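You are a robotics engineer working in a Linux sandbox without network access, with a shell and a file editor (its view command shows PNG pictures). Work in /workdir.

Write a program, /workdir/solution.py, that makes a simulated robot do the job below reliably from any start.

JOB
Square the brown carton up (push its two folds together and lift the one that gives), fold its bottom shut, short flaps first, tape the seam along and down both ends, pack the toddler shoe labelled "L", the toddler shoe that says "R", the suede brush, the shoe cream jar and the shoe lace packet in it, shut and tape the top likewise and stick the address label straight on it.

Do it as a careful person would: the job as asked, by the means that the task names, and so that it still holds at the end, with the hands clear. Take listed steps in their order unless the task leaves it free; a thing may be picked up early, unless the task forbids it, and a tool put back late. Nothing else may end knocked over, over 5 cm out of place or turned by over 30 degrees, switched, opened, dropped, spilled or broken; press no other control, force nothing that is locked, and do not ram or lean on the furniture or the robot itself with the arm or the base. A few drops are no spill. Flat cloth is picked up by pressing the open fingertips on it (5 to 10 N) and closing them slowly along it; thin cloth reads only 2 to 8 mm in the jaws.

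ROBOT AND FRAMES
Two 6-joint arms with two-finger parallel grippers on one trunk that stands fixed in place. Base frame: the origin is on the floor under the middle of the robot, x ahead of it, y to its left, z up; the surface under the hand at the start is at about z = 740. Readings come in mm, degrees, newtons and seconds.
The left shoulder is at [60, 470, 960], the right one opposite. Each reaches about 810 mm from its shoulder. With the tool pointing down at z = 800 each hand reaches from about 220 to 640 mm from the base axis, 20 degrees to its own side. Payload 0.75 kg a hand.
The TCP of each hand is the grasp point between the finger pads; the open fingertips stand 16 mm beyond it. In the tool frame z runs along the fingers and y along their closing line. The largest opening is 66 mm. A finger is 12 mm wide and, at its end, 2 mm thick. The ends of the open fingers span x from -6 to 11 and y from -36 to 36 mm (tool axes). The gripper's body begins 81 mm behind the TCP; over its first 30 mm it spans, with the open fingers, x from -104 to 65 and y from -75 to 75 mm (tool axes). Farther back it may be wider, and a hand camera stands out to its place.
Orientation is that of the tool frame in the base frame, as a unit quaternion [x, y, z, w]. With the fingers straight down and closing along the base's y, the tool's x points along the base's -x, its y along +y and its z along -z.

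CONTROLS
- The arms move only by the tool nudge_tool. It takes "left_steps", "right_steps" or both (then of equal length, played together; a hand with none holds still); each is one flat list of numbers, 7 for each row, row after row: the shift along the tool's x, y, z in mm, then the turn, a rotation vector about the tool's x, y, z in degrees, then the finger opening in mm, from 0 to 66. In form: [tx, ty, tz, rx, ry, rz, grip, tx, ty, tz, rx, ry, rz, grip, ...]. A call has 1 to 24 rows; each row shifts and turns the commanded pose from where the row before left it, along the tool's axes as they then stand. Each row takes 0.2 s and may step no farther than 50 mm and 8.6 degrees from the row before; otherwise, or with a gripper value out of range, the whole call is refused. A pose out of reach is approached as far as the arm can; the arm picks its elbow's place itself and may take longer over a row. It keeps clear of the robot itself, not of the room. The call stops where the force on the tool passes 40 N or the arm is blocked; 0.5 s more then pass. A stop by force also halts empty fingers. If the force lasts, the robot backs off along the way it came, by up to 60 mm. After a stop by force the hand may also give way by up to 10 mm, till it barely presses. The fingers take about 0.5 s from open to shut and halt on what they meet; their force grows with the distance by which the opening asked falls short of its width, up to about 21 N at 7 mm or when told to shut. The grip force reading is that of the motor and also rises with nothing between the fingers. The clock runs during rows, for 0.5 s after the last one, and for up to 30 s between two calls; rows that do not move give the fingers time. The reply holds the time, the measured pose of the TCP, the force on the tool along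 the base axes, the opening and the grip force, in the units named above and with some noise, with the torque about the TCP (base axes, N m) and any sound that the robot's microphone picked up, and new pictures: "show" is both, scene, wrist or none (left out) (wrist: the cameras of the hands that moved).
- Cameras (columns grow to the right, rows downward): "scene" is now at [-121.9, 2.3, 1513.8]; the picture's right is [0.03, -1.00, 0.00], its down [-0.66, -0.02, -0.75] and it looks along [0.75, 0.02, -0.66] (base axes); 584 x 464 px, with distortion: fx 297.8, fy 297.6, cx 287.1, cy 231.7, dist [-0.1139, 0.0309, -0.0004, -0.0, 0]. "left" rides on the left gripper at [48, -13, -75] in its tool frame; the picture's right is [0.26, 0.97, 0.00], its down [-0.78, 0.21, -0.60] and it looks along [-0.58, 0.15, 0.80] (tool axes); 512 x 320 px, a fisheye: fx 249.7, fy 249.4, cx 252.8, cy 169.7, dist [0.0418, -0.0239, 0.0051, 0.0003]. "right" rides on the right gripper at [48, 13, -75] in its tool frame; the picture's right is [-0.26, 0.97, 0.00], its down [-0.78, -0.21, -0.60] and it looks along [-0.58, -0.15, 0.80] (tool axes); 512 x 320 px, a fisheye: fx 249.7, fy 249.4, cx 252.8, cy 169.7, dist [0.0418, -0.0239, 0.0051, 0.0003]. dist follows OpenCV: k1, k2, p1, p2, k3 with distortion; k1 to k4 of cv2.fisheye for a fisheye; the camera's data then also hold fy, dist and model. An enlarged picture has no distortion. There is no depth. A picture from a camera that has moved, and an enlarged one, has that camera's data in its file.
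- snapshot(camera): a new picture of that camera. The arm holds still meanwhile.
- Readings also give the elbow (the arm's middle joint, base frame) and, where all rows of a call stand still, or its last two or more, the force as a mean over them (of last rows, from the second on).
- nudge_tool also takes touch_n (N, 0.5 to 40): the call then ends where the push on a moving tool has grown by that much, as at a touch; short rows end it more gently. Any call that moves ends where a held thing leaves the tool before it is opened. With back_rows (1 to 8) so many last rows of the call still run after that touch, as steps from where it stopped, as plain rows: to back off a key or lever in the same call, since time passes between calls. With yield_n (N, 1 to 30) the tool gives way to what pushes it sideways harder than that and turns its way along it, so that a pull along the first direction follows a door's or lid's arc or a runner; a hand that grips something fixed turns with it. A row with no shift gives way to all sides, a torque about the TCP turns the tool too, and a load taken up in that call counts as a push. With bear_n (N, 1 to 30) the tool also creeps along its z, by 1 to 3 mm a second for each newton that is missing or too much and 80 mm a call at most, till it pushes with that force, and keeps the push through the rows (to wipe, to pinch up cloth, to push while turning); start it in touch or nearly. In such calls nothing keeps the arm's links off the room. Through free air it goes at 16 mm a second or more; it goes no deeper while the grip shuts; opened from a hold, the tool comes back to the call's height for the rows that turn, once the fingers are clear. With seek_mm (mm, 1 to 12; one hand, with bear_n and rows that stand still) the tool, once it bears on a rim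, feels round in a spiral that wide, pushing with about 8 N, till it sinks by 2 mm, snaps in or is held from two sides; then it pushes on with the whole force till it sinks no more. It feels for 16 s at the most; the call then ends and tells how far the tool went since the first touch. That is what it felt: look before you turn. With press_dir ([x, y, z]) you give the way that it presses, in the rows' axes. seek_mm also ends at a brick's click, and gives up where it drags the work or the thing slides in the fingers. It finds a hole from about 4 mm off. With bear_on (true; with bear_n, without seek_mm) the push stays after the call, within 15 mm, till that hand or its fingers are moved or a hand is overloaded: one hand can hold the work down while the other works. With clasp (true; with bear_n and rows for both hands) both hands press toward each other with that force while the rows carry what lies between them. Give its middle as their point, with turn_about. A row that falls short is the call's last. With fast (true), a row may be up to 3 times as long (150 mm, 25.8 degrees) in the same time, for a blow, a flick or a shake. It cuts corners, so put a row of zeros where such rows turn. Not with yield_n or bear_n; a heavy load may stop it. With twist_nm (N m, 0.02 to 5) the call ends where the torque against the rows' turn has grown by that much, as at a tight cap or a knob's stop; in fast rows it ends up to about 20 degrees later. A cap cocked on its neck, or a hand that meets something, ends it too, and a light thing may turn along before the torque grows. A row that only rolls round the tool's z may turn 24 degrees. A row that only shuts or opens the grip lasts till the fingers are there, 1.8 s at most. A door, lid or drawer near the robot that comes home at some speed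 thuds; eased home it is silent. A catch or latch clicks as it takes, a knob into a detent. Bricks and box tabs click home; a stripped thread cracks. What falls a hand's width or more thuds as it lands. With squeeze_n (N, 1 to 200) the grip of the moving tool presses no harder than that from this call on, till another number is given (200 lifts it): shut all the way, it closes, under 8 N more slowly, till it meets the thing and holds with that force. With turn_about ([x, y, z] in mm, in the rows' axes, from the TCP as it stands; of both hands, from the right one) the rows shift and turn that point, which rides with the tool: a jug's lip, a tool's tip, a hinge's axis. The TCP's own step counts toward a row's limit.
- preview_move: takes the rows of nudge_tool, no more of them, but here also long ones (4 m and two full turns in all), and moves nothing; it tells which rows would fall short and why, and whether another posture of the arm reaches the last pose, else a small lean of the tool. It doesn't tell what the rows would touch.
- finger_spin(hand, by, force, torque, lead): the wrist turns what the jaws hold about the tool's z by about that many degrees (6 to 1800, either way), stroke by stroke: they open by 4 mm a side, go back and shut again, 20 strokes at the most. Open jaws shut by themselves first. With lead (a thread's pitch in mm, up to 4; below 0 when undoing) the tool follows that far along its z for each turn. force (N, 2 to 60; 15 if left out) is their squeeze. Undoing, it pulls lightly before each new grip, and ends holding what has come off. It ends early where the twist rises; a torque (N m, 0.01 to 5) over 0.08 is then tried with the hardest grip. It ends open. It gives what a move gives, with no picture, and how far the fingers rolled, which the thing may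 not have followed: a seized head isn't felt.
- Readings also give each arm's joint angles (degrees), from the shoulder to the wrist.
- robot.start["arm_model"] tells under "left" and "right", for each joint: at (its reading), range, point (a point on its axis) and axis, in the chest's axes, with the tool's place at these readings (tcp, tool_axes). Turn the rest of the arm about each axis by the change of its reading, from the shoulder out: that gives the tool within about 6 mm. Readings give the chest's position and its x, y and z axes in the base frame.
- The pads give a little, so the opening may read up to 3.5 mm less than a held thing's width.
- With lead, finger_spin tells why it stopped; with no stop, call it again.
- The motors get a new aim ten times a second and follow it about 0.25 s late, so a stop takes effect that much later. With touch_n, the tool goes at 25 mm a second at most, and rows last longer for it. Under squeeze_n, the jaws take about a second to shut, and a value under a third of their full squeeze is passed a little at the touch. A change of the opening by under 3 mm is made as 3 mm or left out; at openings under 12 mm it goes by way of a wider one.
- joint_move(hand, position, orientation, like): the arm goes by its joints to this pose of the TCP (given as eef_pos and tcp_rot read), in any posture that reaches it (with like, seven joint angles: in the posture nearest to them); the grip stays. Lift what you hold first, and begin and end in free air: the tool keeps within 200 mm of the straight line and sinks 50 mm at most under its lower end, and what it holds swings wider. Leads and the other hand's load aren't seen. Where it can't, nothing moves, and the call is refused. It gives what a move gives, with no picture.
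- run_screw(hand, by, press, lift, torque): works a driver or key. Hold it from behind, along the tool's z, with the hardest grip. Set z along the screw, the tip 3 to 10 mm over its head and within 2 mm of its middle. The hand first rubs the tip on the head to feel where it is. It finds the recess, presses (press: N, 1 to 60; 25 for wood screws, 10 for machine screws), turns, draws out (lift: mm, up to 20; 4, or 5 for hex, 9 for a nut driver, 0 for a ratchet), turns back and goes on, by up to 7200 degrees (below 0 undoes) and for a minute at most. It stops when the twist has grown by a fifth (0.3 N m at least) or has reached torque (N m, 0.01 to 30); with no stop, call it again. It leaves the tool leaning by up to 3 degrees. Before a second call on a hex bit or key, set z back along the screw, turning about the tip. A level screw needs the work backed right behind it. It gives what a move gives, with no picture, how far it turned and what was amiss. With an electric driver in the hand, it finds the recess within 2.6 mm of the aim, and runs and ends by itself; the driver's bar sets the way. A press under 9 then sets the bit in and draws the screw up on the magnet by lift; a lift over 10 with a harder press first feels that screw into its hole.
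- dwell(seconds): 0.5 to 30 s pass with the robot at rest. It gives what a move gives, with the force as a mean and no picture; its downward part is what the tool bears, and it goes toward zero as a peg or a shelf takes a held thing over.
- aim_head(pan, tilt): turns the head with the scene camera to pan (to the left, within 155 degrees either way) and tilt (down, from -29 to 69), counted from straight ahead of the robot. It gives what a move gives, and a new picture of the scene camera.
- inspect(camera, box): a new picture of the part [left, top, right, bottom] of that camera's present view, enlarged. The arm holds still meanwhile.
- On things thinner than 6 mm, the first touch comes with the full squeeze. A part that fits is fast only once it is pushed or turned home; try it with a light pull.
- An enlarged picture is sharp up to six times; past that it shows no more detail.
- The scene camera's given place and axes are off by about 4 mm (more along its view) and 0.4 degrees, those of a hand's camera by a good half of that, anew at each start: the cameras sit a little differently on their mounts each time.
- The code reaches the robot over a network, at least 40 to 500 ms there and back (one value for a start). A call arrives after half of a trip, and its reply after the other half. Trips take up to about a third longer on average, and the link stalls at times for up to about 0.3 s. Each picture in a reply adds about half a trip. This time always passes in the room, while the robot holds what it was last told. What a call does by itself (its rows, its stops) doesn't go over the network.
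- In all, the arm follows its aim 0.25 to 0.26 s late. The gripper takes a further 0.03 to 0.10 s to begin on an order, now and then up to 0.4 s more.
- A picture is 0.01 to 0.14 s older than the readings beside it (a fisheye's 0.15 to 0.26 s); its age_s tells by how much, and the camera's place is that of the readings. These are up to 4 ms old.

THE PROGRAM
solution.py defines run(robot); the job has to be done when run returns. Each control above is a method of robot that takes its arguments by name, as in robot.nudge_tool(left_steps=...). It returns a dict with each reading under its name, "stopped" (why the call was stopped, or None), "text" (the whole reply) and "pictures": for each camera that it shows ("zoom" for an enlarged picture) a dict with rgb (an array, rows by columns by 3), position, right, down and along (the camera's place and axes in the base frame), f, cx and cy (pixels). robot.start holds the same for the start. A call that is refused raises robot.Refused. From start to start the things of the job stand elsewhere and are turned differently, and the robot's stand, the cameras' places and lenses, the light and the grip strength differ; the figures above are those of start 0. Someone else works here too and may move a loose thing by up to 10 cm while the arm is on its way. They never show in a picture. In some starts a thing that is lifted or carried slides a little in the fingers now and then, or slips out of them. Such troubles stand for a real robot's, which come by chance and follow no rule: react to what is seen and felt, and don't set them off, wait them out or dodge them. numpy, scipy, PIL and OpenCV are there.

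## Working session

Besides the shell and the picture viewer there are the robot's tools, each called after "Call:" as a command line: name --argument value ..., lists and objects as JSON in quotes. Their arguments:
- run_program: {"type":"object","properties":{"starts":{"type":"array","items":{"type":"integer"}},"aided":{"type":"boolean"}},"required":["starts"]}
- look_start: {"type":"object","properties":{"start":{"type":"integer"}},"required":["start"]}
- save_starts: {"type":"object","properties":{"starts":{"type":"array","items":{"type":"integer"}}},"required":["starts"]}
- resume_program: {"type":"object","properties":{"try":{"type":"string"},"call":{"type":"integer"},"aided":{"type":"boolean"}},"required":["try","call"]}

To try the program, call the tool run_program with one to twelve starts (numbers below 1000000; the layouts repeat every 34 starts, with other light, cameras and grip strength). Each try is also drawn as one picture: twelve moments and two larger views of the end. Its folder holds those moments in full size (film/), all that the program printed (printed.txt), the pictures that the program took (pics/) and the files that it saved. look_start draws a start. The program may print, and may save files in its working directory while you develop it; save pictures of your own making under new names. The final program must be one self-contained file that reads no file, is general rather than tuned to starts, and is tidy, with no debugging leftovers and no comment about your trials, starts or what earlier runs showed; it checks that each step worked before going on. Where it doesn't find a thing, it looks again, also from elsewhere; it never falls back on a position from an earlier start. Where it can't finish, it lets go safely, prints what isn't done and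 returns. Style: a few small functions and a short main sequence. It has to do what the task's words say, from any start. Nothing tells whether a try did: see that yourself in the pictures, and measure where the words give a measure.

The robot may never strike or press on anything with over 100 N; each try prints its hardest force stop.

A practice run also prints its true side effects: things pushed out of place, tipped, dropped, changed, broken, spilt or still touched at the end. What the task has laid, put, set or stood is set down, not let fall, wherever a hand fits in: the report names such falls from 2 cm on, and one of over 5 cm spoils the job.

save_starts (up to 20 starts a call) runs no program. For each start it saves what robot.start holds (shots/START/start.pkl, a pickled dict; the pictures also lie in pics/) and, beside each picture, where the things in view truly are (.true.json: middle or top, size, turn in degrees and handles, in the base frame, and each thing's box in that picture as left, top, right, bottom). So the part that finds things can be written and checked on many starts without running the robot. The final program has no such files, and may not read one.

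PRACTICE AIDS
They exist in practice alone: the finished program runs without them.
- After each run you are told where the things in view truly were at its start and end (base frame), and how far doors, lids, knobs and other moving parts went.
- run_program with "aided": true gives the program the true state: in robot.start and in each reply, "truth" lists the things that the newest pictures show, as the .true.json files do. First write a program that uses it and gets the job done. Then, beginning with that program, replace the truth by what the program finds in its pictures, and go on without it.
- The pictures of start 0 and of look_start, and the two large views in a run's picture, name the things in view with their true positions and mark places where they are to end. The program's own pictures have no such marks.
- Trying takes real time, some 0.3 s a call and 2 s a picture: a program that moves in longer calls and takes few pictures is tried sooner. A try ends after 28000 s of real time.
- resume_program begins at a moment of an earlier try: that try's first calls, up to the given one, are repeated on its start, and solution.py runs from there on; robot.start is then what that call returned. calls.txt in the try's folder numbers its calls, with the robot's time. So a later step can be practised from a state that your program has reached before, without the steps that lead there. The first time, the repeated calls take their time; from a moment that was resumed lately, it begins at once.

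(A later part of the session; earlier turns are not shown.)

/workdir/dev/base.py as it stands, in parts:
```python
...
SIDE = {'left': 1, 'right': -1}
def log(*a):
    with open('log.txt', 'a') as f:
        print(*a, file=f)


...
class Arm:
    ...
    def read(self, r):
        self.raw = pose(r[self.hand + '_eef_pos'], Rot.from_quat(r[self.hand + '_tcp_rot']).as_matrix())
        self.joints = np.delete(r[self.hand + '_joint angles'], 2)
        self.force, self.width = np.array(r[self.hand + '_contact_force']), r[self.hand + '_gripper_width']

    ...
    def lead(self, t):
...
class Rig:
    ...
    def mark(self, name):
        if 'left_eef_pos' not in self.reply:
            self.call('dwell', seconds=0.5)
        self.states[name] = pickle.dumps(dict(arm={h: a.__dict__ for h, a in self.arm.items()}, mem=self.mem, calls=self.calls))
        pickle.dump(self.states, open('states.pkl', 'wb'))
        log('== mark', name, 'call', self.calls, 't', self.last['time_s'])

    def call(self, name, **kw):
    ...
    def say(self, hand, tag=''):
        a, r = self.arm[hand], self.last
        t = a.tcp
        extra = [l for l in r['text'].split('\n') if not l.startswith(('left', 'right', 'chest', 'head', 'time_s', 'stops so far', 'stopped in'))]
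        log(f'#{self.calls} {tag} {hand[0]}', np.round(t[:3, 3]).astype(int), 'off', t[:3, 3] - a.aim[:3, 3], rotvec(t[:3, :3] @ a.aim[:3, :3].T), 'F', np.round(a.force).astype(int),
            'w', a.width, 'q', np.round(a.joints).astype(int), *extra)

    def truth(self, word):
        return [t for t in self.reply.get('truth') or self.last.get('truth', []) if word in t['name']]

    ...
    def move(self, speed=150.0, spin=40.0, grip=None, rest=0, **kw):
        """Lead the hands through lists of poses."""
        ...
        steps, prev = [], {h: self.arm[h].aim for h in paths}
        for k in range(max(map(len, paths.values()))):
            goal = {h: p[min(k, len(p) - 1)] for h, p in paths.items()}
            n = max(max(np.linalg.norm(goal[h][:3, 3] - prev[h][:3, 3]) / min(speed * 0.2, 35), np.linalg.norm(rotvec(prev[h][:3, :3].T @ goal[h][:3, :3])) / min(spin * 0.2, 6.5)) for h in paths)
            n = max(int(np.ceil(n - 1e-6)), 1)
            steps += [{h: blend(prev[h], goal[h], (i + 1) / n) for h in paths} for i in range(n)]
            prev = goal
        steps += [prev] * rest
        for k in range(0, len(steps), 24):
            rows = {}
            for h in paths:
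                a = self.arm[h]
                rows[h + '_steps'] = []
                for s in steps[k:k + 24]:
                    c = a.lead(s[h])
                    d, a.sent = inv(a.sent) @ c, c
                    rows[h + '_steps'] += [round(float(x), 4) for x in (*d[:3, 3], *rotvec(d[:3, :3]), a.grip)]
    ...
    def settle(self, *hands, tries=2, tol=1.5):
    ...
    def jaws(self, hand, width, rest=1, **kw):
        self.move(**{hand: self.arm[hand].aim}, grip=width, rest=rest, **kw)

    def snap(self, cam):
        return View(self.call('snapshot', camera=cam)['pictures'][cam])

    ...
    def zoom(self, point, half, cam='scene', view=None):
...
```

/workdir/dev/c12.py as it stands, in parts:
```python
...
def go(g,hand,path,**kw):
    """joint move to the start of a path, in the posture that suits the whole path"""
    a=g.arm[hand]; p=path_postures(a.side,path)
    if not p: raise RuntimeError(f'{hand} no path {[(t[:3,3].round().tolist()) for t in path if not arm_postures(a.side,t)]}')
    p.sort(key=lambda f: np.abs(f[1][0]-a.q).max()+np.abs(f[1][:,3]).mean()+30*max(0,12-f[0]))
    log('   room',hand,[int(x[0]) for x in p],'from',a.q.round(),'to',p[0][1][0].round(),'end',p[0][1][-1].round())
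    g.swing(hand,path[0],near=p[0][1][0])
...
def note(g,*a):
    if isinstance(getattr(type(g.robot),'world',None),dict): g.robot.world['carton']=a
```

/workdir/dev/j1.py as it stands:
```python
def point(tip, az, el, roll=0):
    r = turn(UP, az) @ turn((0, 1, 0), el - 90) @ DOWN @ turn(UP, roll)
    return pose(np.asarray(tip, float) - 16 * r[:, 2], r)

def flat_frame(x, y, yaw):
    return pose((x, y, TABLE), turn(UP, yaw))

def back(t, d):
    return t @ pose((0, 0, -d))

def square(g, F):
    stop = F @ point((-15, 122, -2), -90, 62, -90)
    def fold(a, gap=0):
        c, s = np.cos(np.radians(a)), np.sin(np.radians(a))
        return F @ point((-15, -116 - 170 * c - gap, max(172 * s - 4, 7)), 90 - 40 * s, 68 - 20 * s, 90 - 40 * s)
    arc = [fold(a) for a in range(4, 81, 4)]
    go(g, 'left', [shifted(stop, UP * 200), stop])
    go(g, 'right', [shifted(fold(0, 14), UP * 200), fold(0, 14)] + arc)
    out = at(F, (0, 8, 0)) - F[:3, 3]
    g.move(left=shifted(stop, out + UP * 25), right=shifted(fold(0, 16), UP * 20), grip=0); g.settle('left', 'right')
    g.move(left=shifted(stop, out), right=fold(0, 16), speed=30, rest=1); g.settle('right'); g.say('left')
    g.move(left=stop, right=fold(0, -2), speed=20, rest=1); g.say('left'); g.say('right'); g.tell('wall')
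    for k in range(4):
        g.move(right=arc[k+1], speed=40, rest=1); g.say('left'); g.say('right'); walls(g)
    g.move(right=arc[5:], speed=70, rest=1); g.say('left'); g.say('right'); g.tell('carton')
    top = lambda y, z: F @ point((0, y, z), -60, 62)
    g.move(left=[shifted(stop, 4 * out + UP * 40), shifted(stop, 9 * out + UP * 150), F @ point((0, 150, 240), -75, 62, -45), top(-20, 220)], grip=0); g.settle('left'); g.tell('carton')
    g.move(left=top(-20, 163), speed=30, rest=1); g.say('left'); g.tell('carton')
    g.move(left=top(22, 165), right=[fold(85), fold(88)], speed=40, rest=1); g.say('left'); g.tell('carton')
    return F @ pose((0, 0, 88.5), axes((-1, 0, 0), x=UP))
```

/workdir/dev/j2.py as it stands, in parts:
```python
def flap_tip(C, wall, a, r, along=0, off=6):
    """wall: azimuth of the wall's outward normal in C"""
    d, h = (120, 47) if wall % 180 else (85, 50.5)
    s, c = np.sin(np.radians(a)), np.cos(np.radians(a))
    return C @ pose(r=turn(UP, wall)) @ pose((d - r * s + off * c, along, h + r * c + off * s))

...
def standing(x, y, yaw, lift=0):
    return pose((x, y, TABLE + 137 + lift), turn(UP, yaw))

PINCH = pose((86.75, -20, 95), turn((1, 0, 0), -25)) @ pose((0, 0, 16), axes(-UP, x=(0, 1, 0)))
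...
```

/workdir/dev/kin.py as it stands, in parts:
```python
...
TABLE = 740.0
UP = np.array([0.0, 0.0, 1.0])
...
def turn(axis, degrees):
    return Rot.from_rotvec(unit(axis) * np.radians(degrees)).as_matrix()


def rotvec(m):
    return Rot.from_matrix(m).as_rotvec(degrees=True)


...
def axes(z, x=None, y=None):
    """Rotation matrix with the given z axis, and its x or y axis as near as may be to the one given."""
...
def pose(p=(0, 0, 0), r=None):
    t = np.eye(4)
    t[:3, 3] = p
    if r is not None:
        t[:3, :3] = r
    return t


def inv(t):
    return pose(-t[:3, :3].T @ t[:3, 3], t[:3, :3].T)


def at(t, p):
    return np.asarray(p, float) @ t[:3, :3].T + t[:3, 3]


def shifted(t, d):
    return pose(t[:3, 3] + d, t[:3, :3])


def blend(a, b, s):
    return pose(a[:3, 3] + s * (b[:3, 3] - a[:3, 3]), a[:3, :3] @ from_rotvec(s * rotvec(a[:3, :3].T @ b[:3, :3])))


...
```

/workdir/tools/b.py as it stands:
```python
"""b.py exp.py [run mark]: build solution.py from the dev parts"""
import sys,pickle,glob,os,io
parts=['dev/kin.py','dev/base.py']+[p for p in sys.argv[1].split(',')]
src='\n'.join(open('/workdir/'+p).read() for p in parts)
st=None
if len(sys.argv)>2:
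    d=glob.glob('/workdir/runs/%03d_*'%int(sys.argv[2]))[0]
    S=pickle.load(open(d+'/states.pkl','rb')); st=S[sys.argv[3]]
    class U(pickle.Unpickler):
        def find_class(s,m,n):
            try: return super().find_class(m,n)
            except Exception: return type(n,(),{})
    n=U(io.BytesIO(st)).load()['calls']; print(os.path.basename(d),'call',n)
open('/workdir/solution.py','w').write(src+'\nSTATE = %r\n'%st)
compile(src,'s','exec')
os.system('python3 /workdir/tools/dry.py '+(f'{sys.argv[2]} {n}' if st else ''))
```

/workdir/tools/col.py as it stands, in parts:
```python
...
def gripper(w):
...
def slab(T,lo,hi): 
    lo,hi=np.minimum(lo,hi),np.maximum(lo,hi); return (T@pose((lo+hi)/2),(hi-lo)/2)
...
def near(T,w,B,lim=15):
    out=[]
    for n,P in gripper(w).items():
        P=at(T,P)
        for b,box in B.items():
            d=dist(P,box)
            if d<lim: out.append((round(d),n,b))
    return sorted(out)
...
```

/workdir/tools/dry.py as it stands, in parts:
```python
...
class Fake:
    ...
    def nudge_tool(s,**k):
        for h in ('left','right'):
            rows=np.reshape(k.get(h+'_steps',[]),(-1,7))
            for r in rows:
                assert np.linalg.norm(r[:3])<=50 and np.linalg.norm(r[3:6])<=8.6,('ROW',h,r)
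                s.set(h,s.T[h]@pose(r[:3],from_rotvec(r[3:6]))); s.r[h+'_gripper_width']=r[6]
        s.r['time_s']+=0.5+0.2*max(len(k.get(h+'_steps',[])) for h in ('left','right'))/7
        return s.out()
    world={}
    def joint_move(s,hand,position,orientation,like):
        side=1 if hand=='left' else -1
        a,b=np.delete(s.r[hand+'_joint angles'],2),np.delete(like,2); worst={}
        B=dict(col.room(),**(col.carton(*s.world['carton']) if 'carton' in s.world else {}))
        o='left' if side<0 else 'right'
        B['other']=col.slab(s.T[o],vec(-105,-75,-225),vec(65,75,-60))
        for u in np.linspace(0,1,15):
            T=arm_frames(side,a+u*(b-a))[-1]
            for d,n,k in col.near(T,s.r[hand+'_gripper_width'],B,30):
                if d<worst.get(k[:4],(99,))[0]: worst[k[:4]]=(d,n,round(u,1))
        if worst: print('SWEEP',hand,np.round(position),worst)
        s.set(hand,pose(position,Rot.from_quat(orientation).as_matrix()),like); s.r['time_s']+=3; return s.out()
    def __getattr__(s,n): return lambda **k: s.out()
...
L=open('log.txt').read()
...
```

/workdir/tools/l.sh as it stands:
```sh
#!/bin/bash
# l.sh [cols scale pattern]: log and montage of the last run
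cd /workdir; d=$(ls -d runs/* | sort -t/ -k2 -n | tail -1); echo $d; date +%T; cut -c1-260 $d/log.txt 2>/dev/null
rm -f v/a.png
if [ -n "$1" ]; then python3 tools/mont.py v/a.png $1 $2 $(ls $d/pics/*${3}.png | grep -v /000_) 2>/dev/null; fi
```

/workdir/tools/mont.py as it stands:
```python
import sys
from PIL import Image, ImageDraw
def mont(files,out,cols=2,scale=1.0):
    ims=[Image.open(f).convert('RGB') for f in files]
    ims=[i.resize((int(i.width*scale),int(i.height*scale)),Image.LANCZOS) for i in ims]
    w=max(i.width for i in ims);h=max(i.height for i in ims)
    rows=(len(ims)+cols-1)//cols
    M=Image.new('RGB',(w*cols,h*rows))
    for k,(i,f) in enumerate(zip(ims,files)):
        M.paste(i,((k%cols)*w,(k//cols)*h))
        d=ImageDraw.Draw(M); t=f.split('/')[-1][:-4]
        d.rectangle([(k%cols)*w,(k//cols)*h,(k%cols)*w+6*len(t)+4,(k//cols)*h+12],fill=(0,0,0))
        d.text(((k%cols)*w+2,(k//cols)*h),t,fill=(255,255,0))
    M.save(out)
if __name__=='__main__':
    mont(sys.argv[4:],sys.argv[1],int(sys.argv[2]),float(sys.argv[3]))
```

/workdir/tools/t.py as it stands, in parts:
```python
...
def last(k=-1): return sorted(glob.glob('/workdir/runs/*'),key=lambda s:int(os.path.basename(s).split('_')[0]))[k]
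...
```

```bash
cd /workdir
python3 - <<'E'
import re
s=open('/workdir/tools/dry.py').read()
s=s.replace("""        s.r['time_s']+=0.5+0.2""","""        s.pair()
        s.r['time_s']+=0.5+0.2""")
s=s.replace("""    world={}
""","""    world={}
    def pair(s):
        T=s.T['left']
        if np.linalg.norm(T[:3,3]-s.T['right'][:3,3])>420: return
        B={n:col.slab(T,P.min(0),P.max(0)) for n,P in col.gripper(s.r['left_gripper_width']).items()}
        n=col.near(s.T['right'],s.r['right_gripper_width'],B,20)
        if n: print('HANDS',T[:3,3].round(),s.T['right'][:3,3].round(),n[:3])
""")
open('/workdir/tools/dry.py','w').write(s)
E
cat > dev/j3.py <<'E'
def flaps(g,tag=''):
    def one(t):
        n=t['name'][13:].replace(' flap','').replace('back','K').replace('front','F').replace('left','L').replace('right','R').replace(' bottom','b').replace(' top','t').replace(' wall','w')
        return f"{n}={t['now']:.0f}" if 'now' in t else f"{n}{[int(x) for x in t.get('centre',t.get('top'))]} y{t['yaw']:.0f} t{t.get('tilt')}"
    log('    ',tag,g.last['time_s'],' '.join(sorted(one(t) for t in g.truth('carton') if not (abs(t.get('now',9))<1 and 'top' in t['name']))))

def true_lying(g, guess):
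    t = [t for t in g.truth('carton') if t['name'] == 'brown carton']
    return flat_frame(*t[0]['centre'][:2], t[0]['yaw'] + 90) if t else guess

def true_standing(g, guess):
    g.call('aim_head', pan=0, tilt=52); flaps(g)
    t = g.truth('carton inside')
    if not t: return guess
    yaw = np.degrees(np.arctan2(guess[1, 0], guess[0, 0]))
    return pose((*t[0]['top'][:2], guess[2, 3]), turn(UP, yaw + (t[0]['yaw'] + 90 - yaw + 90) % 180 - 90))

def lying(F):
    return F @ pose((0, 0, 88.5), axes((-1, 0, 0), x=UP))

def fold_lying(g, F, hand):
    s, C = SIDE[hand], lying(F)
    def P(a):
        return pose(flap_tip(C, 90 * s, a, np.interp(a, [30, 105], [66, 56]), 0)[:3, 3], F[:3, :3]) @ point((0, 0, 0), -s * np.interp(a, [0, 105], [70, 42]), 24)
    arc = [P(a) for a in range(-15, 106, 10)]
    away = C[:3, 1] * 50 * s
    go(g, hand, [shifted(arc[0], away + UP * 30)] + arc)
    g.move(**{hand: arc[0]}, grip=0); g.settle(hand)
    g.move(**{hand: arc}, speed=40, rest=1, show='scene'); g.say(hand); flaps(g)
    g.settle(hand, tries=1); g.snap('scene'); g.say(hand); flaps(g)
    g.move(**{hand: [P(60), P(10), shifted(P(0), away * 2 + UP * 140)]}, rest=1, show='scene'); flaps(g)

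def press_top(F, hand, y, z):
    return F @ point((0, y, z), -60 * SIDE[hand], 62)

def main(g):
    F = true_lying(g, flat_frame(447, 102, -1)); C = lying(F); note(g, C)
    g.move(right=shifted(g.R.aim, C[:3, 1] * -50), left=shifted(g.L.aim, -UP * 7 - C[:3, 1] * 4), rest=1); g.say('left')
    fold_lying(g, F, 'right')
    g.mark('right')
    F = true_lying(g, F); C = lying(F); note(g, C)
    g.move(right=[shifted(g.R.aim, UP * 60), press_top(F, 'right', -70, 220)]); g.settle('right')
    g.move(right=press_top(F, 'right', -66, 156), speed=40, rest=1); g.say('right')
    g.move(left=[shifted(g.L.aim, UP * 60), shifted(g.L.aim, UP * 80 + C[:3, 1] * 160 + C[:3, 2] * 80)], show='scene'); flaps(g)
    fold_lying(g, F, 'left')
    g.move(right=[shifted(g.R.aim, UP * 60), shifted(g.R.aim, UP * 100 - C[:3, 1] * 160)], show='scene', rest=1); flaps(g)
    g.zoom(F[:3, 3] + UP * 80, 180)
    g.mark('left')
E
sed -i '/^def main/,$d' dev/j2.py; python3 tools/b.py dev/c12.py,dev/j1.py,dev/j2.py,dev/j3.py 28 held
```

```text
JUMP right [ 41.   -5.3 123.4 -97.8 -21.9  86.9] [  43.4    0.3  115.3 -118.9  -20.6  109.7]
JUMP right [  43.4    0.3  115.3 -118.9  -20.6  109.7] [  45.3    6.2  106.2 -139.6  -23.6  131.7]
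HANDS [435. 113. 914.] [449.  30. 911.] [(2, 'd405', 'd405')]
DRY FAIL AssertionError(('ROW', 'right', array([-29. ,   1.8, -49.1,   0.1,  -2.3,  -0.3,   0. ]))) [(525, "g.move(right=[shifted(g.R.aim, UP * 60), shifted(g.R.aim, UP * 100 - C[:3, 1] * 160)], show='scene',"), (314, "r = self.call('nudge_tool', **rows, **kw)")]
room right [29, -44] from [ 45.  17. 106.  12.  17.  37.] to [ 44.  21. 135. -33. -45.  14.] end [ 62.  40. 101.  39. -32. -26.] room left [28, -3] from [ 24. -15. 124.  19.  47. -46.] to [ -4.  15. 149. -82. -63.  18.] end [ 39.  26. 139.  -5. -50.   1.]
028_start12 call 20
```

```bash
cd /workdir; python3 - <<'E'
s=open('/workdir/dev/j3.py').read()
s=s.replace("""g.move(right=[shifted(g.R.aim, UP * 60), press_top(F, 'right', -70, 220)]); g.settle('right')
    g.move(right=press_top(F, 'right', -66, 156)""","""go(g, 'right', [press_top(F, 'right', -150, 260), press_top(F, 'right', -70, 220)])
    g.move(right=press_top(F, 'right', -70, 200)); g.settle('right')
    g.move(right=press_top(F, 'right', -66, 156)""")
s=s.replace("-60 * SIDE[hand], 62)","-60 * SIDE[hand], 62, 90)")
open('/workdir/dev/j3.py','w').write(s)
E
python3 tools/b.py dev/c12.py,dev/j1.py,dev/j2.py,dev/j3.py 28 held
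```

```text
HANDS [435. 113. 914.] [446.  24. 957.] [(16, 'rail', 'd405')]
HANDS [435. 113. 914.] [446.  22. 955.] [(17, 'rail', 'd405')]
DRY FAIL AssertionError(('ROW', 'right', array([  2.2,  27.8, -49.7,  -2.4,  -0.2,  -0.3,   0. ]))) [(526, "g.move(right=[shifted(g.R.aim, UP * 60), shifted(g.R.aim, UP * 100 - C[:3, 1] * 160)], show='scene',"), (314, "r = self.call('nudge_tool', **rows, **kw)")]
room right [29, -44] from [ 45.  17. 106.  12.  17.  37.] to [ 44.  21. 135. -33. -45.  14.] end [ 62.  40. 101.  39. -32. -26.] room right [31, 0] from [ 38.  -3. 137. -59. -31.  43.] to [45. 23. 71.  7. 59. 74.] end [51. 39. 53.  4. 61. 81.] room left [28, -3] from [ 24. -15. 124.  19.  47. -46.] to [ -4.  15. 149. -82. -63.  18.] end [ 39.  26. 139.  -5. -50.   1.]
028_start12 call 20
```

```bash
cd /workdir; python3 - <<'E'
s=open('/workdir/dev/base.py').read()
a=s.index("        for k in range(0, len(steps), 24):"); b=s.index("            r = self.call('nudge_tool', **rows, **kw)")
s=s[:a]+"""        lines = []
        for s in steps:
            goal = {h: self.arm[h].lead(s[h]) for h in paths}
            gaps = [inv(self.arm[h].sent) @ goal[h] for h in paths]
            n = 1 + int(max(max(np.linalg.norm(d[:3, 3]) / 48, np.linalg.norm(rotvec(d[:3, :3])) / 8.4) for d in gaps))
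            for i in range(n, 0, -1):
                line = {}
                for h in paths:
                    a = self.arm[h]
                    c = blend(a.sent, goal[h], 1 / i)
                    d, a.sent = inv(a.sent) @ c, c
                    line[h] = [round(float(x), 4) for x in (*d[:3, 3], *rotvec(d[:3, :3]), a.grip)]
                lines.append(line)
        for k in range(0, len(lines), 24):
            rows = {h + '_steps': [x for line in lines[k:k + 24] for x in line[h]] for h in paths}
"""+s[b:]
open('/workdir/dev/base.py','w').write(s)
s=open('/workdir/dev/j3.py').read()
s=s.replace("62, 90)","62, -90)")
open('/workdir/dev/j3.py','w').write(s)
E
python3 tools/b.py dev/c12.py,dev/j1.py,dev/j2.py,dev/j3.py 28 held
```

```text
HANDS [435. 113. 914.] [446.  24. 957.] [(16, 'rail', 'd405')]
HANDS [435. 113. 914.] [446.  22. 955.] [(17, 'rail', 'd405')]
dry ok
room right [29, -44] from [ 45.  17. 106.  12.  17.  37.] to [ 44.  21. 135. -33. -45.  14.] end [ 62.  40. 101.  39. -32. -26.] room right [31, 0] from [ 38.  -3. 137. -59. -31.  43.] to [  45.   23.   71.    7.   59. -106.] end [ 51.  39.  53.   4.  61. -99.] room left [28, -3] from [ 24. -15. 124.  19.  47. -46.] to [ -4.  15. 149. -82. -63.  18.] end [ 39.  26. 139.  -5. -50.   1.]
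028_start12 call 20
```

Call:
resume_program --try "028_start12" --call 20 --aided true

```text
start 12: the program ran to its end; ended at 91 s after 28 calls; force stops 0; side effects: none; picture: runs/033_start12/film.png
truly, at the start (base frame, mm): brown carton middle [441.0, 100.0, 742.0], turned -90.0 degrees; toddler shoe middle [371.0, 385.0, 762.0], turned 0.0 degrees; brown carton inside top [396.0, 100.0, 828.0], turned -90.0 degrees; toddler shoe middle [669.0, 396.0, 762.0], turned -71.0 degrees; suede brush middle [504.0, 267.0, 754.0], turned -34.0 degrees; shoe cream jar middle [558.0, 453.0, 759.0], turned -73.0 degrees; shoe lace packet middle [606.0, 263.0, 751.0], turned -88.0 degrees; address label middle [511.0, -450.0, 815.0], turned -90.0 degrees; brown carton back bottom flap middle [347.0, -70.0, 752.0], turned to 0.0 degrees (shut 90.0, open 0.0); brown carton back wall middle [441.0, -70.0, 752.0], turned to 178.0 degrees (shut 90.0, open 0.0); brown carton front bottom flap middle [347.0, 100.0, 742.0], turned to 0.0 degrees (shut 90.0, open 0.0); brown carton back top flap middle [535.0, -70.0, 752.0], turned to 0.0 degrees (shut 90.0, open 0.0); brown carton left bottom flap middle [351.0, 135.0, 749.0], turned to 0.0 degrees (shut 90.0, open 0.0); brown carton left wall middle [441.0, 135.0, 749.0], turned to 2.0 degrees (shut 90.0, open 0.0); red tape gun middle [455.0, -298.0, 769.0], turned 5.0 degrees; brown carton front top flap middle [535.0, 100.0, 742.0], turned to 0.0 degrees (shut 90.0, open 0.0)
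truly, at the end (base frame, mm): brown carton middle [459.0, 105.0, 742.0], turned -92.0 degrees; toddler shoe middle [371.0, 385.0, 762.0], turned 0.0 degrees; toddler shoe middle [669.0, 396.0, 762.0], turned -71.0 degrees; suede brush middle [504.0, 268.0, 754.0], turned -34.0 degrees; shoe cream jar middle [558.0, 453.0, 759.0], turned -73.0 degrees; shoe lace packet middle [611.0, 263.0, 751.0], turned -82.0 degrees; address label middle [511.0, -450.0, 815.0], turned -90.0 degrees; brown carton right wall middle [457.0, -23.0, 829.0], turned to 85.9 degrees (shut 90.0, open 0.0); brown carton left bottom flap middle [387.0, 191.0, 828.0], turned to 48.2 degrees (shut 90.0, open 0.0); brown carton right top flap middle [547.0, -25.0, 828.0], turned to -0.0 degrees (shut 90.0, open 0.0); brown carton left wall middle [463.0, 221.0, 829.0], turned to 85.9 degrees (shut 90.0, open 0.0); brown carton right bottom flap middle [383.0, 12.0, 832.0], turned to 50.3 degrees (shut 90.0, open 0.0); brown carton back wall middle [461.0, 93.0, 916.0], turned to 94.1 degrees (shut 90.0, open 0.0); brown carton back bottom flap middle [367.0, 95.0, 918.0], turned to -1.6 degrees (shut 90.0, open 0.0); brown carton back top flap middle [555.0, 90.0, 915.0], turned to 0.0 degrees (shut 90.0, open 0.0); red tape gun middle [455.0, -298.0, 769.0], turned 5.0 degrees
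truly, parts that move: brown carton back bottom flap turns from 90 (shut) to 0 (open) degrees: 0 at the start, -1.9 to 0.1 on the way, -1.6 at the end; brown carton back wall turns from 90 (shut) to 0 (open) degrees: 178 at the start, 88.3 to 178 on the way, 94.1 at the end; brown carton front bottom flap turns from 90 (shut) to 0 (open) degrees: 0 at the start, 0 to 1 on the way, 0.9 at the end; brown carton back top flap turns from 90 (shut) to 0 (open) degrees: 0 at the start, 0 to 0 on the way, 0 at the end; brown carton left bottom flap turns from 90 (shut) to 0 (open) degrees: 0 at the start, 0 to 89.5 on the way, 48.2 at the end; brown carton left wall turns from 90 (shut) to 0 (open) degrees: 2 at the start, 2 to 91.7 on the way, 85.9 at the end; brown carton front top flap turns from 90 (shut) to 0 (open) degrees: 0 at the start, 0 to 0.6 on the way, 0.6 at the end; brown carton right wall turns from 90 (shut) to 0 (open) degrees: 91.4 at the start, 85.9 to 91.7 on the way, 85.9 at the end
```

```bash
cd /workdir; tools/l.sh 1 1 zoom
```

```text
runs/033_start12
22:39:17
#21  l [438 119 934] off [ 1.2 -5.7 22.2] [-2.4 -2.   0.1] F [-8  3 22] w 0.0 q [ 40  16  99  14  34 -29]
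   room right [29, -44] from [ 45.  17. 106.  12.  17.  37.] to [ 44.  21. 135. -33. -45.  14.] end [ 62.  40. 101.  39. -32. -26.]
#27  r [387  32 824] off [-11.    1.8 -10.8] [-1.   0.6  1.3] F [-8 -8  4] w 0.0 q [ 62  41 101  40 -30 -26]
      51.3 Fb=1 Kb=0 Kw=91 Lb=0 Lw=89 Rb=90 Rw=89 [449, 103, 742] y-91 t0
#29  r [394  30 827] off [-3.1  0.5 -7.5] [-0.8  0.6 -0.2] F [-9 -9  1] w 0.0 q [ 62  41 100  42 -30 -28]
      52.6 Fb=1 Kb=-2 Kw=90 Lb=0 Lw=90 Rb=95 Rw=90 [451, 103, 742] y-90 t0
      56.2 Kb=-1 Kw=90 Lb=0 Lw=90 Rb=50 Rw=90 [451, 103, 742] y-90 t0
== mark right call 30 t 56.2
   room right [30, 0] from [ 38.  -3. 137. -59. -31.  43.] to [  45.   24.   69.    8.   60. -108.] end [  51.   39.   51.    5.   62. -101.]
#35  r [450  29 930] off [ 2.5 -1.2 20.3] [ 1.7 -1.2 -0.1] F [ 0 -3 20] w 0.0 q [  50   40   59    8   52 -103]
      67.9 Fb=1 Kb=-1 Kw=88 Lb=0 Lw=92 Rb=50 Rw=92 [452, 103, 742] y-90 t0
   room left [28, -4] from [ 24. -15. 124.  19.  47. -45.] to [ -3.  15. 150. -80. -62.  17.] end [ 40.  26. 138.  -3. -50.   1.]
#42  l [396 180 826] off [-5.8  2.9 -9.2] [ 0.9  1.5 -0.4] F [-10  10   2] w 0.0 q [ 42  26 140  -4 -53   2]
      81.5 Fb=1 Kb=0 Kw=90 Lb=87 Rb=50 Rw=90 [459, 104, 742] y-91 t0
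#44  l [400 179 828] off [-2.2  2.2 -7.2] [0.9 1.1 0.3] F [-8  9  1] w 0.0 q [ 42  26 139  -3 -52   2]
      82.9 Fb=1 Kb=0 Kw=91 Lb=90 Rb=50 Rw=89 [460, 105, 742] y-92 t0
      86.4 Fb=1 Kb=-1 Kw=91 Lb=48 Rb=50 Rw=89 [460, 105, 742] y-92 t0
      89.3 Kb=-2 Kw=94 Lb=48 Rb=50 Rw=86 [459, 105, 742] y-92 t1
== mark left call 48 t 91.0
== mark end call 48 t 91.0
```

```bash
cd /workdir; sed -i '/^def main/,$d' dev/j3.py; cat > dev/j4.py <<'E'
def stand(g, C, S):
    def K(s, lift):
        k = pose(C[:3, 3] + (S[:3, 3] - C[:3, 3]) * s, blend(C, S, s)[:3, :3])
        low = min(at(k, (x, y, z))[2] for x in (-88.5, 88.5) for z in (-137, 0) for y in (-123, 123))
        return shifted(k, UP * (TABLE + lift - low))
    A = standing(*S[:2, 3], 0)
    S, W = A, S
    way = [K(s, min(200 * s, 20)) @ PINCH for s in np.linspace(0.1, 1, 10)] + [shifted(blend(A, W, s), UP * 20) @ PINCH for s in np.linspace(0.2, 1, 5)]
    T = C @ PINCH
    go(g, 'left', [shifted(back(T, 70), C[:3, 1] * 60 + UP * 50), back(T, 70), T] + way)
    g.move(left=back(T, 65), grip=40, rest=1); g.settle('left')
    g.move(left=T, rest=1); g.settle('left'); g.say('left')
    g.jaws('left', 0, rest=2); g.say('left'); flaps(g)
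    g.move(left=way, speed=100, rest=1); g.settle('left'); g.say('left'); flaps(g)
    g.move(left=shifted(W, -4 * UP) @ PINCH, speed=40, rest=2); g.say('left'); flaps(g)
    g.jaws('left', 30, rest=2)
    g.move(left=back(g.L.aim, 80)); flaps(g)

def sink(C, wall, a):
    return pose(flap_tip(C, wall, a, np.interp(a, [60, 140], [62, 50]), 20 if wall == 270 else -20, 5)[:3, 3], C[:3, :3]) @ point((0, 0, 0), 0, 72)

def main(g):
    F = true_lying(g, flat_frame(459, 105, -2)); C = lying(F); note(g, C)
    W = standing(395, 10, 62)
    go(g, 'right', [point((300, -250, 1030), 70, 80)])
    stand(g, C, W); note(g, W)
    go(g, 'left', [point((300, 300, 1050), -60, 80)])
    g.mark('stood')
    W = true_standing(g, W); note(g, W)
    arc = [sink(W, 270, a) for a in range(35, 146, 10)]
    go(g, 'right', [shifted(arc[0], UP * 90)] + arc)
    g.move(right=arc[0], grip=0); g.settle('right')
    for top, wait in ((115, 0), (115, 10), (135, 0), (150, 0)):
        g.move(right=[sink(W, 270, a) for a in np.linspace(60, top, 8)], speed=50, rest=1, show='scene'); g.say('right'); flaps(g, top)
        if wait: g.call('dwell', seconds=wait)
        g.move(right=[sink(W, 270, a) for a in np.linspace(top, 35, 6)], speed=80, rest=1, show='scene'); flaps(g, 'free')
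    g.zoom(W[:3, 3], 200)
E
python3 tools/b.py dev/c12.py,dev/j1.py,dev/j2.py,dev/j3.py,dev/j4.py 33 left
```

```text
DRY FAIL RuntimeError('left no path [[482.0, -3.0, 1007.0]]') [(547, 'stand(g, C, W); note(g, W)'), (531, "go(g, 'left', [shifted(back(T, 70), C[:3, 1] * 60 + UP * 50), back(T, 70), T] + way)")]
room right [48, 0] from [  36.   14.   85.   15.   56. -119.] to [ 39. -12. 107.   5.  77. -32.] end [ 39. -12. 107.   5.  77. -32.]
033_start12 call 48
```

```bash
cd /workdir; sed -i 's/A = standing(\*S\[:2, 3\], 0)/A = standing(S[0, 3] - 15, S[1, 3] + 30, 15)/' dev/j4.py; python3 tools/b.py dev/c12.py,dev/j1.py,dev/j2.py,dev/j3.py,dev/j4.py 33 left
```

```text
SWEEP left [274. 174. 961.] {'up+y': (0, 'finger', np.float64(0.8)), 'up+x': (3, 'finger', np.float64(0.9))}
DRY FAIL RuntimeError('right no path [[480.0, -18.0, 1083.0]]') [(552, "go(g, 'right', [shifted(arc[0], UP * 90)] + arc)"), (394, "if not p: raise RuntimeError(f'{hand} no path {[(t[:3,3].round().tolist()) for t in path if not arm_")]
room right [48, 0] from [  36.   14.   85.   15.   56. -119.] to [ 39. -12. 107.   5.  77. -32.] end [ 39. -12. 107.   5.  77. -32.] room left [24, -40] from [ -11.  -13.  147. -104.  -71.   51.] to [  75.    8.  153. -130.   77.   76.] end [ 48.  23.  72. -10.  62.  23.] room left [44, 0] from [ 51.  15.  75. -12.  65.  26.] to [ 32. -19. 109.   5.  81. -29.] end [ 32. -19. 109.   5.  81. -29.]
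033_start12 call 48
```

```bash
cd /workdir; sed -i 's/shifted(back(T, 70), C\[:3, 1\] \* 60 + UP \* 50)/shifted(back(T, 70), C[:3, 1] * 70 + UP * 110)/; s/\[shifted(arc\[0\], UP \* 90)\]/[back(arc[0], 70)]/' dev/j4.py; python3 tools/b.py dev/c12.py,dev/j1.py,dev/j2.py,dev/j3.py,dev/j4.py 33 left
```

```text
SWEEP left [ 274.  183. 1022.] {'up+y': (10, 'finger', np.float64(0.7)), 'up+x': (11, 'finger', np.float64(0.7))}
DRY FAIL RuntimeError('right no path [[470.0, -37.0, 1059.0]]') [(552, "go(g, 'right', [back(arc[0], 70)] + arc)"), (394, "if not p: raise RuntimeError(f'{hand} no path {[(t[:3,3].round().tolist()) for t in path if not arm_")]
room right [48, 0] from [  36.   14.   85.   15.   56. -119.] to [ 39. -12. 107.   5.  77. -32.] end [ 39. -12. 107.   5.  77. -32.] room left [25, -40] from [ -11.  -13.  147. -104.  -71.   51.] to [  74.  -10.  153. -126.   66.   61.] end [ 48.  23.  72. -10.  62.  23.] room left [44, 0] from [ 51.  15.  75. -12.  65.  26.] to [ 32. -19. 109.   5.  81. -29.] end [ 32. -19. 109.   5.  81. -29.]
033_start12 call 48
```

```bash
cd /workdir; sed -i 's/W = standing(395, 10, 62)/W = standing(370, 0, 62)/; s/A = standing(S\[0, 3\] - 15, S\[1, 3\] + 30, 15)/A = standing(S[0, 3], S[1, 3] + 30, 15)/' dev/j4.py; python3 tools/b.py dev/c12.py,dev/j1.py,dev/j2.py,dev/j3.py,dev/j4.py 33 left
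```

```text
SWEEP left [ 274.  183. 1022.] {'up+y': (10, 'finger', np.float64(0.7)), 'up+x': (11, 'finger', np.float64(0.7))}
dry ok
room right [48, 0] from [  36.   14.   85.   15.   56. -119.] to [ 39. -12. 107.   5.  77. -32.] end [ 39. -12. 107.   5.  77. -32.] room left [25, -39] from [ -11.  -13.  147. -104.  -71.   51.] to [  74.  -10.  153. -126.   66.   61.] end [ 51.  21.  75. -11.  61.  27.] room left [44, 0] from [ 55.  13.  77. -14.  65.  30.] to [ 32. -19. 109.   5.  81. -29.] end [ 32. -19. 109.   5.  81. -29.] room right [30, 0] from [ 38. -12. 107.   8.  78. -33.] to [ 46.  36.  39.   5.  88. -15.] end [ 47.  40.  62.   5.  61. -17.]
033_start12 call 48
```

Call:
resume_program --try "033_start12" --call 48 --aided true

```text
start 12: the program ran to its end; ended at 170 s after 33 calls; force stops 0; side effects: none; picture: runs/034_start12/film.png
truly, at the start (base frame, mm): brown carton middle [441.0, 100.0, 742.0], turned -90.0 degrees; toddler shoe middle [371.0, 385.0, 762.0], turned 0.0 degrees; brown carton inside top [396.0, 100.0, 828.0], turned -90.0 degrees; toddler shoe middle [669.0, 396.0, 762.0], turned -71.0 degrees; suede brush middle [504.0, 267.0, 754.0], turned -34.0 degrees; shoe cream jar middle [558.0, 453.0, 759.0], turned -73.0 degrees; shoe lace packet middle [606.0, 263.0, 751.0], turned -88.0 degrees; address label middle [511.0, -450.0, 815.0], turned -90.0 degrees; brown carton back bottom flap middle [347.0, -70.0, 752.0], turned to 0.0 degrees (shut 90.0, open 0.0); brown carton back wall middle [441.0, -70.0, 752.0], turned to 178.0 degrees (shut 90.0, open 0.0); brown carton front bottom flap middle [347.0, 100.0, 742.0], turned to 0.0 degrees (shut 90.0, open 0.0); brown carton back top flap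 middle [535.0, -70.0, 752.0], turned to 0.0 degrees (shut 90.0, open 0.0); brown carton left bottom flap middle [351.0, 135.0, 749.0], turned to 0.0 degrees (shut 90.0, open 0.0); brown carton left wall middle [441.0, 135.0, 749.0], turned to 2.0 degrees (shut 90.0, open 0.0); red tape gun middle [455.0, -298.0, 769.0], turned 5.0 degrees; brown carton front top flap middle [535.0, 100.0, 742.0], turned to 0.0 degrees (shut 90.0, open 0.0)
truly, at the end (base frame, mm): brown carton middle [346.0, -76.0, 876.0], turned -31.0 degrees; toddler shoe middle [371.0, 385.0, 762.0], turned 0.0 degrees; brown carton inside top [390.0, -1.0, 921.0], turned -31.0 degrees; toddler shoe middle [669.0, 396.0, 762.0], turned -71.0 degrees; suede brush middle [504.0, 268.0, 754.0], turned -34.0 degrees; shoe cream jar middle [558.0, 453.0, 759.0], turned -73.0 degrees; shoe lace packet middle [610.0, 263.0, 751.0], turned -82.0 degrees; address label middle [511.0, -450.0, 815.0], turned -90.0 degrees; brown carton right bottom flap middle [472.0, -48.0, 894.0], turned to 132.9 degrees (shut 90.0, open 0.0); brown carton back bottom flap middle [442.0, 69.0, 970.0], turned to -1.2 degrees (shut 90.0, open 0.0); brown carton right wall middle [498.0, -66.0, 876.0], turned to 86.9 degrees (shut 90.0, open 0.0); brown carton front bottom flap middle [345.0, -77.0, 970.0], turned to -1.2 degrees (shut 90.0, open 0.0); brown carton back wall middle [442.0, 69.0, 876.0], turned to 93.1 degrees (shut 90.0, open 0.0); brown carton left bottom flap middle [316.0, 41.0, 952.0], turned to 48.6 degrees (shut 90.0, open 0.0); brown carton right top flap middle [498.0, -66.0, 787.0], turned to -0.0 degrees (shut 90.0, open 0.0); brown carton left wall middle [289.0, 59.0, 876.0], turned to 86.9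 degrees (shut 90.0, open 0.0)
truly, parts that move: brown carton back bottom flap turns from 90 (shut) to 0 (open) degrees: 0 at the start, -2.5 to 0.2 on the way, -1.2 at the end; brown carton back wall turns from 90 (shut) to 0 (open) degrees: 178 at the start, 88.4 to 178 on the way, 93.1 at the end; brown carton front bottom flap turns from 90 (shut) to 0 (open) degrees: 0 at the start, -2.1 to 1 on the way, -1.2 at the end; brown carton back top flap turns from 90 (shut) to 0 (open) degrees: 0 at the start, 0 to 1.3 on the way, 1.3 at the end; brown carton left bottom flap turns from 90 (shut) to 0 (open) degrees: 0 at the start, 0 to 90.5 on the way, 48.6 at the end; brown carton left wall turns from 90 (shut) to 0 (open) degrees: 2 at the start, 2 to 91.6 on the way, 86.9 at the end; brown carton front top flap turns from 90 (shut) to 0 (open) degrees: 0 at the start, 0 to 0.7 on the way, 0.5 at the end; brown carton right wall turns from 90 (shut) to 0 (open) degrees: 91.4 at the start, 85.3 to 91.6 on the way, 86.9 at the end
```

```bash
cd /workdir; tools/l.sh 1 1 zoom | grep -v room
```

```text
runs/034_start12
22:44:26
#56  l [349  96 913] off [ 0.1  0.2 -2.3] [0.6 0.1 0.1] F [-1  3  2] w 40.0 q [  71   29  130 -137   71   76]
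#57  l [350  95 914] off [ 0.5 -0.1 -1.2] [ 0.4 -0.1  0.1] F [0 2 1] w 2.6 q [  71   29  130 -137   72   76]
      106.4 Fb=0 Kb=0 Kw=93 Lb=49 Lw=87 Rb=50 Rw=87 [461, 101, 742] y-91 t0
#61  l [ 422   71 1008] off [-0.3  0.9  1.6] [-0.2 -0.2 -0. ] F [ 6 -9  0] w 2.6 q [ 53  20  76 -14  58  29]
      116.7 Fb=-2 Kb=-2 Kw=95 Lb=49 Lw=85 Rb=50 Rw=85 [330, -71, 890] y-28 t87 inside[370, 4, 939] y-28 tNone
#62  l [423  70 990] off [ 0.7 -0.8  7.2] [-1.1 -0.6 -0. ] F [ 1 -1  4] w 2.6 q [ 53  20  80 -14  54  30]
      118.5 Fb=-2 Kb=-2 Kw=95 Lb=49 Lw=85 Rb=50 Rw=85 [330, -76, 877] y-28 t89 inside[370, 0, 923] y-28 tNone
      121.5 Fb=-2 Kb=-2 Kw=95 Lb=49 Lw=85 Rb=50 Rw=85 [331, -74, 876] y-28 t90 inside[372, 2, 921] y-28 tNone
== mark stood call 65 t 123.2
      124.5 Fb=-2 Kb=-2 Kw=95 Lb=49 Lw=85 Rb=50 Rw=85 [331, -74, 876] y-28 t90 inside[372, 2, 921] y-28 tNone
#71  r [439 -15 925] off [-1.5  2.2  4.1] [ 0.3 -0.4  0.3] F [1 2 8] w 0.0 q [ 48  38  59   7  65 -16]
     115 133.8 Fb=-1 Kb=-1 Kt=1 Kw=92 Lb=49 Rb=107 Rw=88 [330, -69, 876] y-29 t90 inside[373, 6, 921] y-29 tNone
     free 136.6 Fb=-1 Kb=-1 Kw=92 Lb=49 Rb=87 Rw=88 [328, -71, 876] y-30 t90 inside[371, 5, 921] y-30 tNone
#73  r [439 -16 918] off [-0.9  0.9 -2.6] [-0.4 -0.1 -0. ] F [2 3 6] w 0.0 q [ 48  39  59   7  65 -16]
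     115 139.7 Fb=-1 Kb=-1 Kt=1 Kw=92 Lb=49 Rb=114 Rw=88 [330, -69, 876] y-30 t90 inside[373, 6, 921] y-30 tNone
     free 153.3 Fb=-1 Kb=-1 Kw=92 Lb=49 Rb=117 Rw=88 [329, -70, 876] y-30 t90 inside[372, 5, 921] y-30 tNone
#76  r [447 -21 906] off [-3.4  1.6 -1.2] [-0.2  0.2  0.4] F [0 2 8] w 0.0 q [ 47  40  60   8  64 -18]
     135 157.4 Fb=-1 Kb=-1 Kt=1 Kw=93 Lb=49 Rb=126 Rw=87 [334, -70, 876] y-30 t90 inside[377, 5, 921] y-30 tNone
     free 160.7 Fb=-1 Kb=-1 Kw=93 Lb=49 Rb=128 Rw=87 [333, -70, 876] y-30 t90 inside[377, 5, 921] y-30 tNone
#78  r [454 -27 890] off [-5.1  0.5 -8.1] [-0.8  0.7  0.2] F [-6 -5  3] w 0.0 q [ 46  42  60   8  63 -19]
     150 165.2 Fb=-1 Kb=-1 Kt=1 Kw=93 Rb=133 Rw=87 [345, -76, 876] y-31 t90 inside[390, -1, 921] y-31 tNone
     free 168.5 Fb=-1 Kb=-1 Kw=93 Lb=49 Lw=87 Rb=133 Rw=87 [346, -76, 876] y-31 t90 inside[390, -1, 921] y-31 tNone
== mark end call 81 t 170.2
```

```bash
cd /workdir
sed -i '/^def main/,$d' dev/j4.py; cat > dev/j5.py <<'E'
def longs(g, W):
    def R(a):
        return pose(flap_tip(W, 180, a, np.interp(a, [0, 90], [62, 50]), np.interp(a, [30, 80], [0, 35]), 5)[:3, 3], W[:3, :3]) @ point((0, 0, 0), 0, np.interp(a, [0, 90], [50, 48]), 180)
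    def L(a):
        tip = pose(flap_tip(W, 0, a, np.interp(a, [0, 90], [60, 52]), np.interp(a, [30, 80], [10, 40]), 3)[:3, 3], W[:3, :3])
        return tip @ pose(r=turn((0, 1, 0), np.interp(a, [0, 40, 65, 95], [10, 25, 20, 0]))) @ point((-35, 0, 0), -90, np.interp(a, [30, 90], [64, 50]), 180)
    A = np.arange(-12, 100, 8)
    r, l = [R(min(a * 1.1, 98)) for a in A], [L(a) for a in A]
    go(g, 'right', [shifted(back(r[0], 40), UP * 40)] + r)
    go(g, 'left', [back(l[0], 60)] + l)
    g.move(left=l[0], right=r[0], grip={'left': 66, 'right': 0}); g.settle('left', 'right')
    for k in (5, 10):
        g.move(left=l[k - 4:k + 1], right=r[k - 4:k + 1], speed=45, show='scene'); g.say('left'); g.say('right'); flaps(g)
    g.move(left=l[11:], right=r[11:], speed=45, rest=1, show='scene'); g.say('left'); g.say('right'); flaps(g)
    g.move(left=shifted(W @ point((0, 40, 54), -90, 50, 180), -UP * 20), speed=40, rest=1, show='scene'); g.say('left'); flaps(g)
    g.move(right=back(shifted(g.R.aim, UP * 40), 60), rest=1, show='scene'); g.say('left'); flaps(g)

def main(g):
    W = true_standing(g, standing(370, 0, 62)); note(g, W)
    for wall in (270, 90):
        arc = [sink(W, wall, a) for a in range(35, 126, 10)]
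        if wall == 270: go(g, 'right', [back(arc[0], 70)] + arc)
        g.move(right=[back(arc[0], 30), arc[0]], grip=0); g.settle('right')
        g.move(right=arc, speed=50, rest=1, show='scene'); g.say('right'); flaps(g, wall)
        g.move(right=[sink(W, wall, 90), back(sink(W, wall, 60), 60)], speed=80, rest=1, show='scene'); flaps(g, 'free')
    g.move(right=back(g.R.aim, 30))
    g.mark('sunk')
    W = true_standing(g, W); note(g, W)
    longs(g, W)
    g.zoom(W[:3, 3] + UP * 50, 200)
E
python3 tools/b.py dev/c12.py,dev/j1.py,dev/j2.py,dev/j3.py,dev/j4.py,dev/j5.py 34 stood
```

```text
dry ok
room right [27, 0] from [ 38. -12. 107.   8.  78. -33.] to [ 46.  37.  37.   5.  89. -15.] end [ 48.  39.  60.   5.  63. -15.] room right [10, 4] from [63. 28. 52.  2. 83.  0.] to [ 52. -11. 109.  10.  43. 165.] end [ 49.  15. 105.  25.  21. 146.] room left [18, -16] from [ 34. -20. 110.   2.  78. -26.] to [  51.    7.   85.   -2.   60. -154.] end [  68.   17.  100.  -41.   37. -112.]
034_start12 call 65
```

Call:
resume_program --try "034_start12" --call 65 --aided true

```text
start 12: the program ran to its end; ended at 177 s after 26 calls; force stops 0; side effects: pc carton back bottom is still touched; picture: runs/035_start12/film.png
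truly, at the start (base frame, mm): brown carton middle [441.0, 100.0, 742.0], turned -90.0 degrees; toddler shoe middle [371.0, 385.0, 762.0], turned 0.0 degrees; brown carton inside top [396.0, 100.0, 828.0], turned -90.0 degrees; toddler shoe middle [669.0, 396.0, 762.0], turned -71.0 degrees; suede brush middle [504.0, 267.0, 754.0], turned -34.0 degrees; shoe cream jar middle [558.0, 453.0, 759.0], turned -73.0 degrees; shoe lace packet middle [606.0, 263.0, 751.0], turned -88.0 degrees; address label middle [511.0, -450.0, 815.0], turned -90.0 degrees; brown carton back bottom flap middle [347.0, -70.0, 752.0], turned to 0.0 degrees (shut 90.0, open 0.0); brown carton back wall middle [441.0, -70.0, 752.0], turned to 178.0 degrees (shut 90.0, open 0.0); brown carton front bottom flap middle [347.0, 100.0, 742.0], turned to 0.0 degrees (shut 90.0, open 0.0); brown carton back top flap middle [535.0, -70.0, 752.0], turned to 0.0 degrees (shut 90.0, open 0.0); brown carton left bottom flap middle [351.0, 135.0, 749.0], turned to 0.0 degrees (shut 90.0, open 0.0); brown carton left wall middle [441.0, 135.0, 749.0], turned to 2.0 degrees (shut 90.0, open 0.0); red tape gun middle [455.0, -298.0, 769.0], turned 5.0 degrees; brown carton front top flap middle [535.0, 100.0, 742.0], turned to 0.0 degrees (shut 90.0, open 0.0)
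truly, at the end (base frame, mm): brown carton middle [388.0, -55.0, 876.0], turned -20.0 degrees; toddler shoe middle [371.0, 385.0, 762.0], turned 0.0 degrees; brown carton inside top [418.0, 27.0, 921.0], turned -20.0 degrees; toddler shoe middle [669.0, 396.0, 762.0], turned -71.0 degrees; suede brush middle [504.0, 268.0, 754.0], turned -34.0 degrees; shoe cream jar middle [558.0, 453.0, 759.0], turned -73.0 degrees; shoe lace packet middle [610.0, 263.0, 751.0], turned -82.0 degrees; address label middle [511.0, -450.0, 815.0], turned -90.0 degrees; brown carton back bottom flap middle [454.0, 105.0, 970.0], turned to 1.1 degrees (shut 90.0, open 0.0); brown carton left bottom flap middle [342.0, 54.0, 944.0], turned to 61.3 degrees (shut 90.0, open 0.0); brown carton front bottom flap middle [389.0, -54.0, 970.0], turned to 1.1 degrees (shut 90.0, open 0.0); brown carton back wall middle [454.0, 106.0, 876.0], turned to 92.0 degrees (shut 90.0, open 0.0); brown carton right bottom flap middle [501.0, -3.0, 945.0], turned to 58.9 degrees (shut 90.0, open 0.0); brown carton left wall middle [307.0, 68.0, 876.0], turned to 88.0 degrees (shut 90.0, open 0.0); brown carton right wall middle [535.0, -17.0, 876.0], turned to 88.0 degrees (shut 90.0, open 0.0); brown carton back top flap middle [454.0, 106.0, 783.0], turned to 0.3 degrees (shut 90.0, open 0.0)
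truly, parts that move: brown carton back bottom flap turns from 90 (shut) to 0 (open) degrees: 0 at the start, -2.5 to 3.7 on the way, 1.1 at the end; brown carton back wall turns from 90 (shut) to 0 (open) degrees: 178 at the start, 90.5 to 178 on the way, 92 at the end; brown carton front bottom flap turns from 90 (shut) to 0 (open) degrees: 0 at the start, -2.1 to 6.8 on the way, 1.1 at the end; brown carton back top flap turns from 90 (shut) to 0 (open) degrees: 0 at the start, -0.3 to 2 on the way, 0.3 at the end; brown carton left bottom flap turns from 90 (shut) to 0 (open) degrees: 0 at the start, 0 to 117.4 on the way, 61.3 at the end; brown carton left wall turns from 90 (shut) to 0 (open) degrees: 2 at the start, 2 to 89.5 on the way, 88 at the end; brown carton front top flap turns from 90 (shut) to 0 (open) degrees: 0 at the start, -1.4 to 2.4 on the way, 2.4 at the end; brown carton right wall turns from 90 (shut) to 0 (open) degrees: 85.9 at the start, 85.3 to 89.5 on the way, 88 at the end
```

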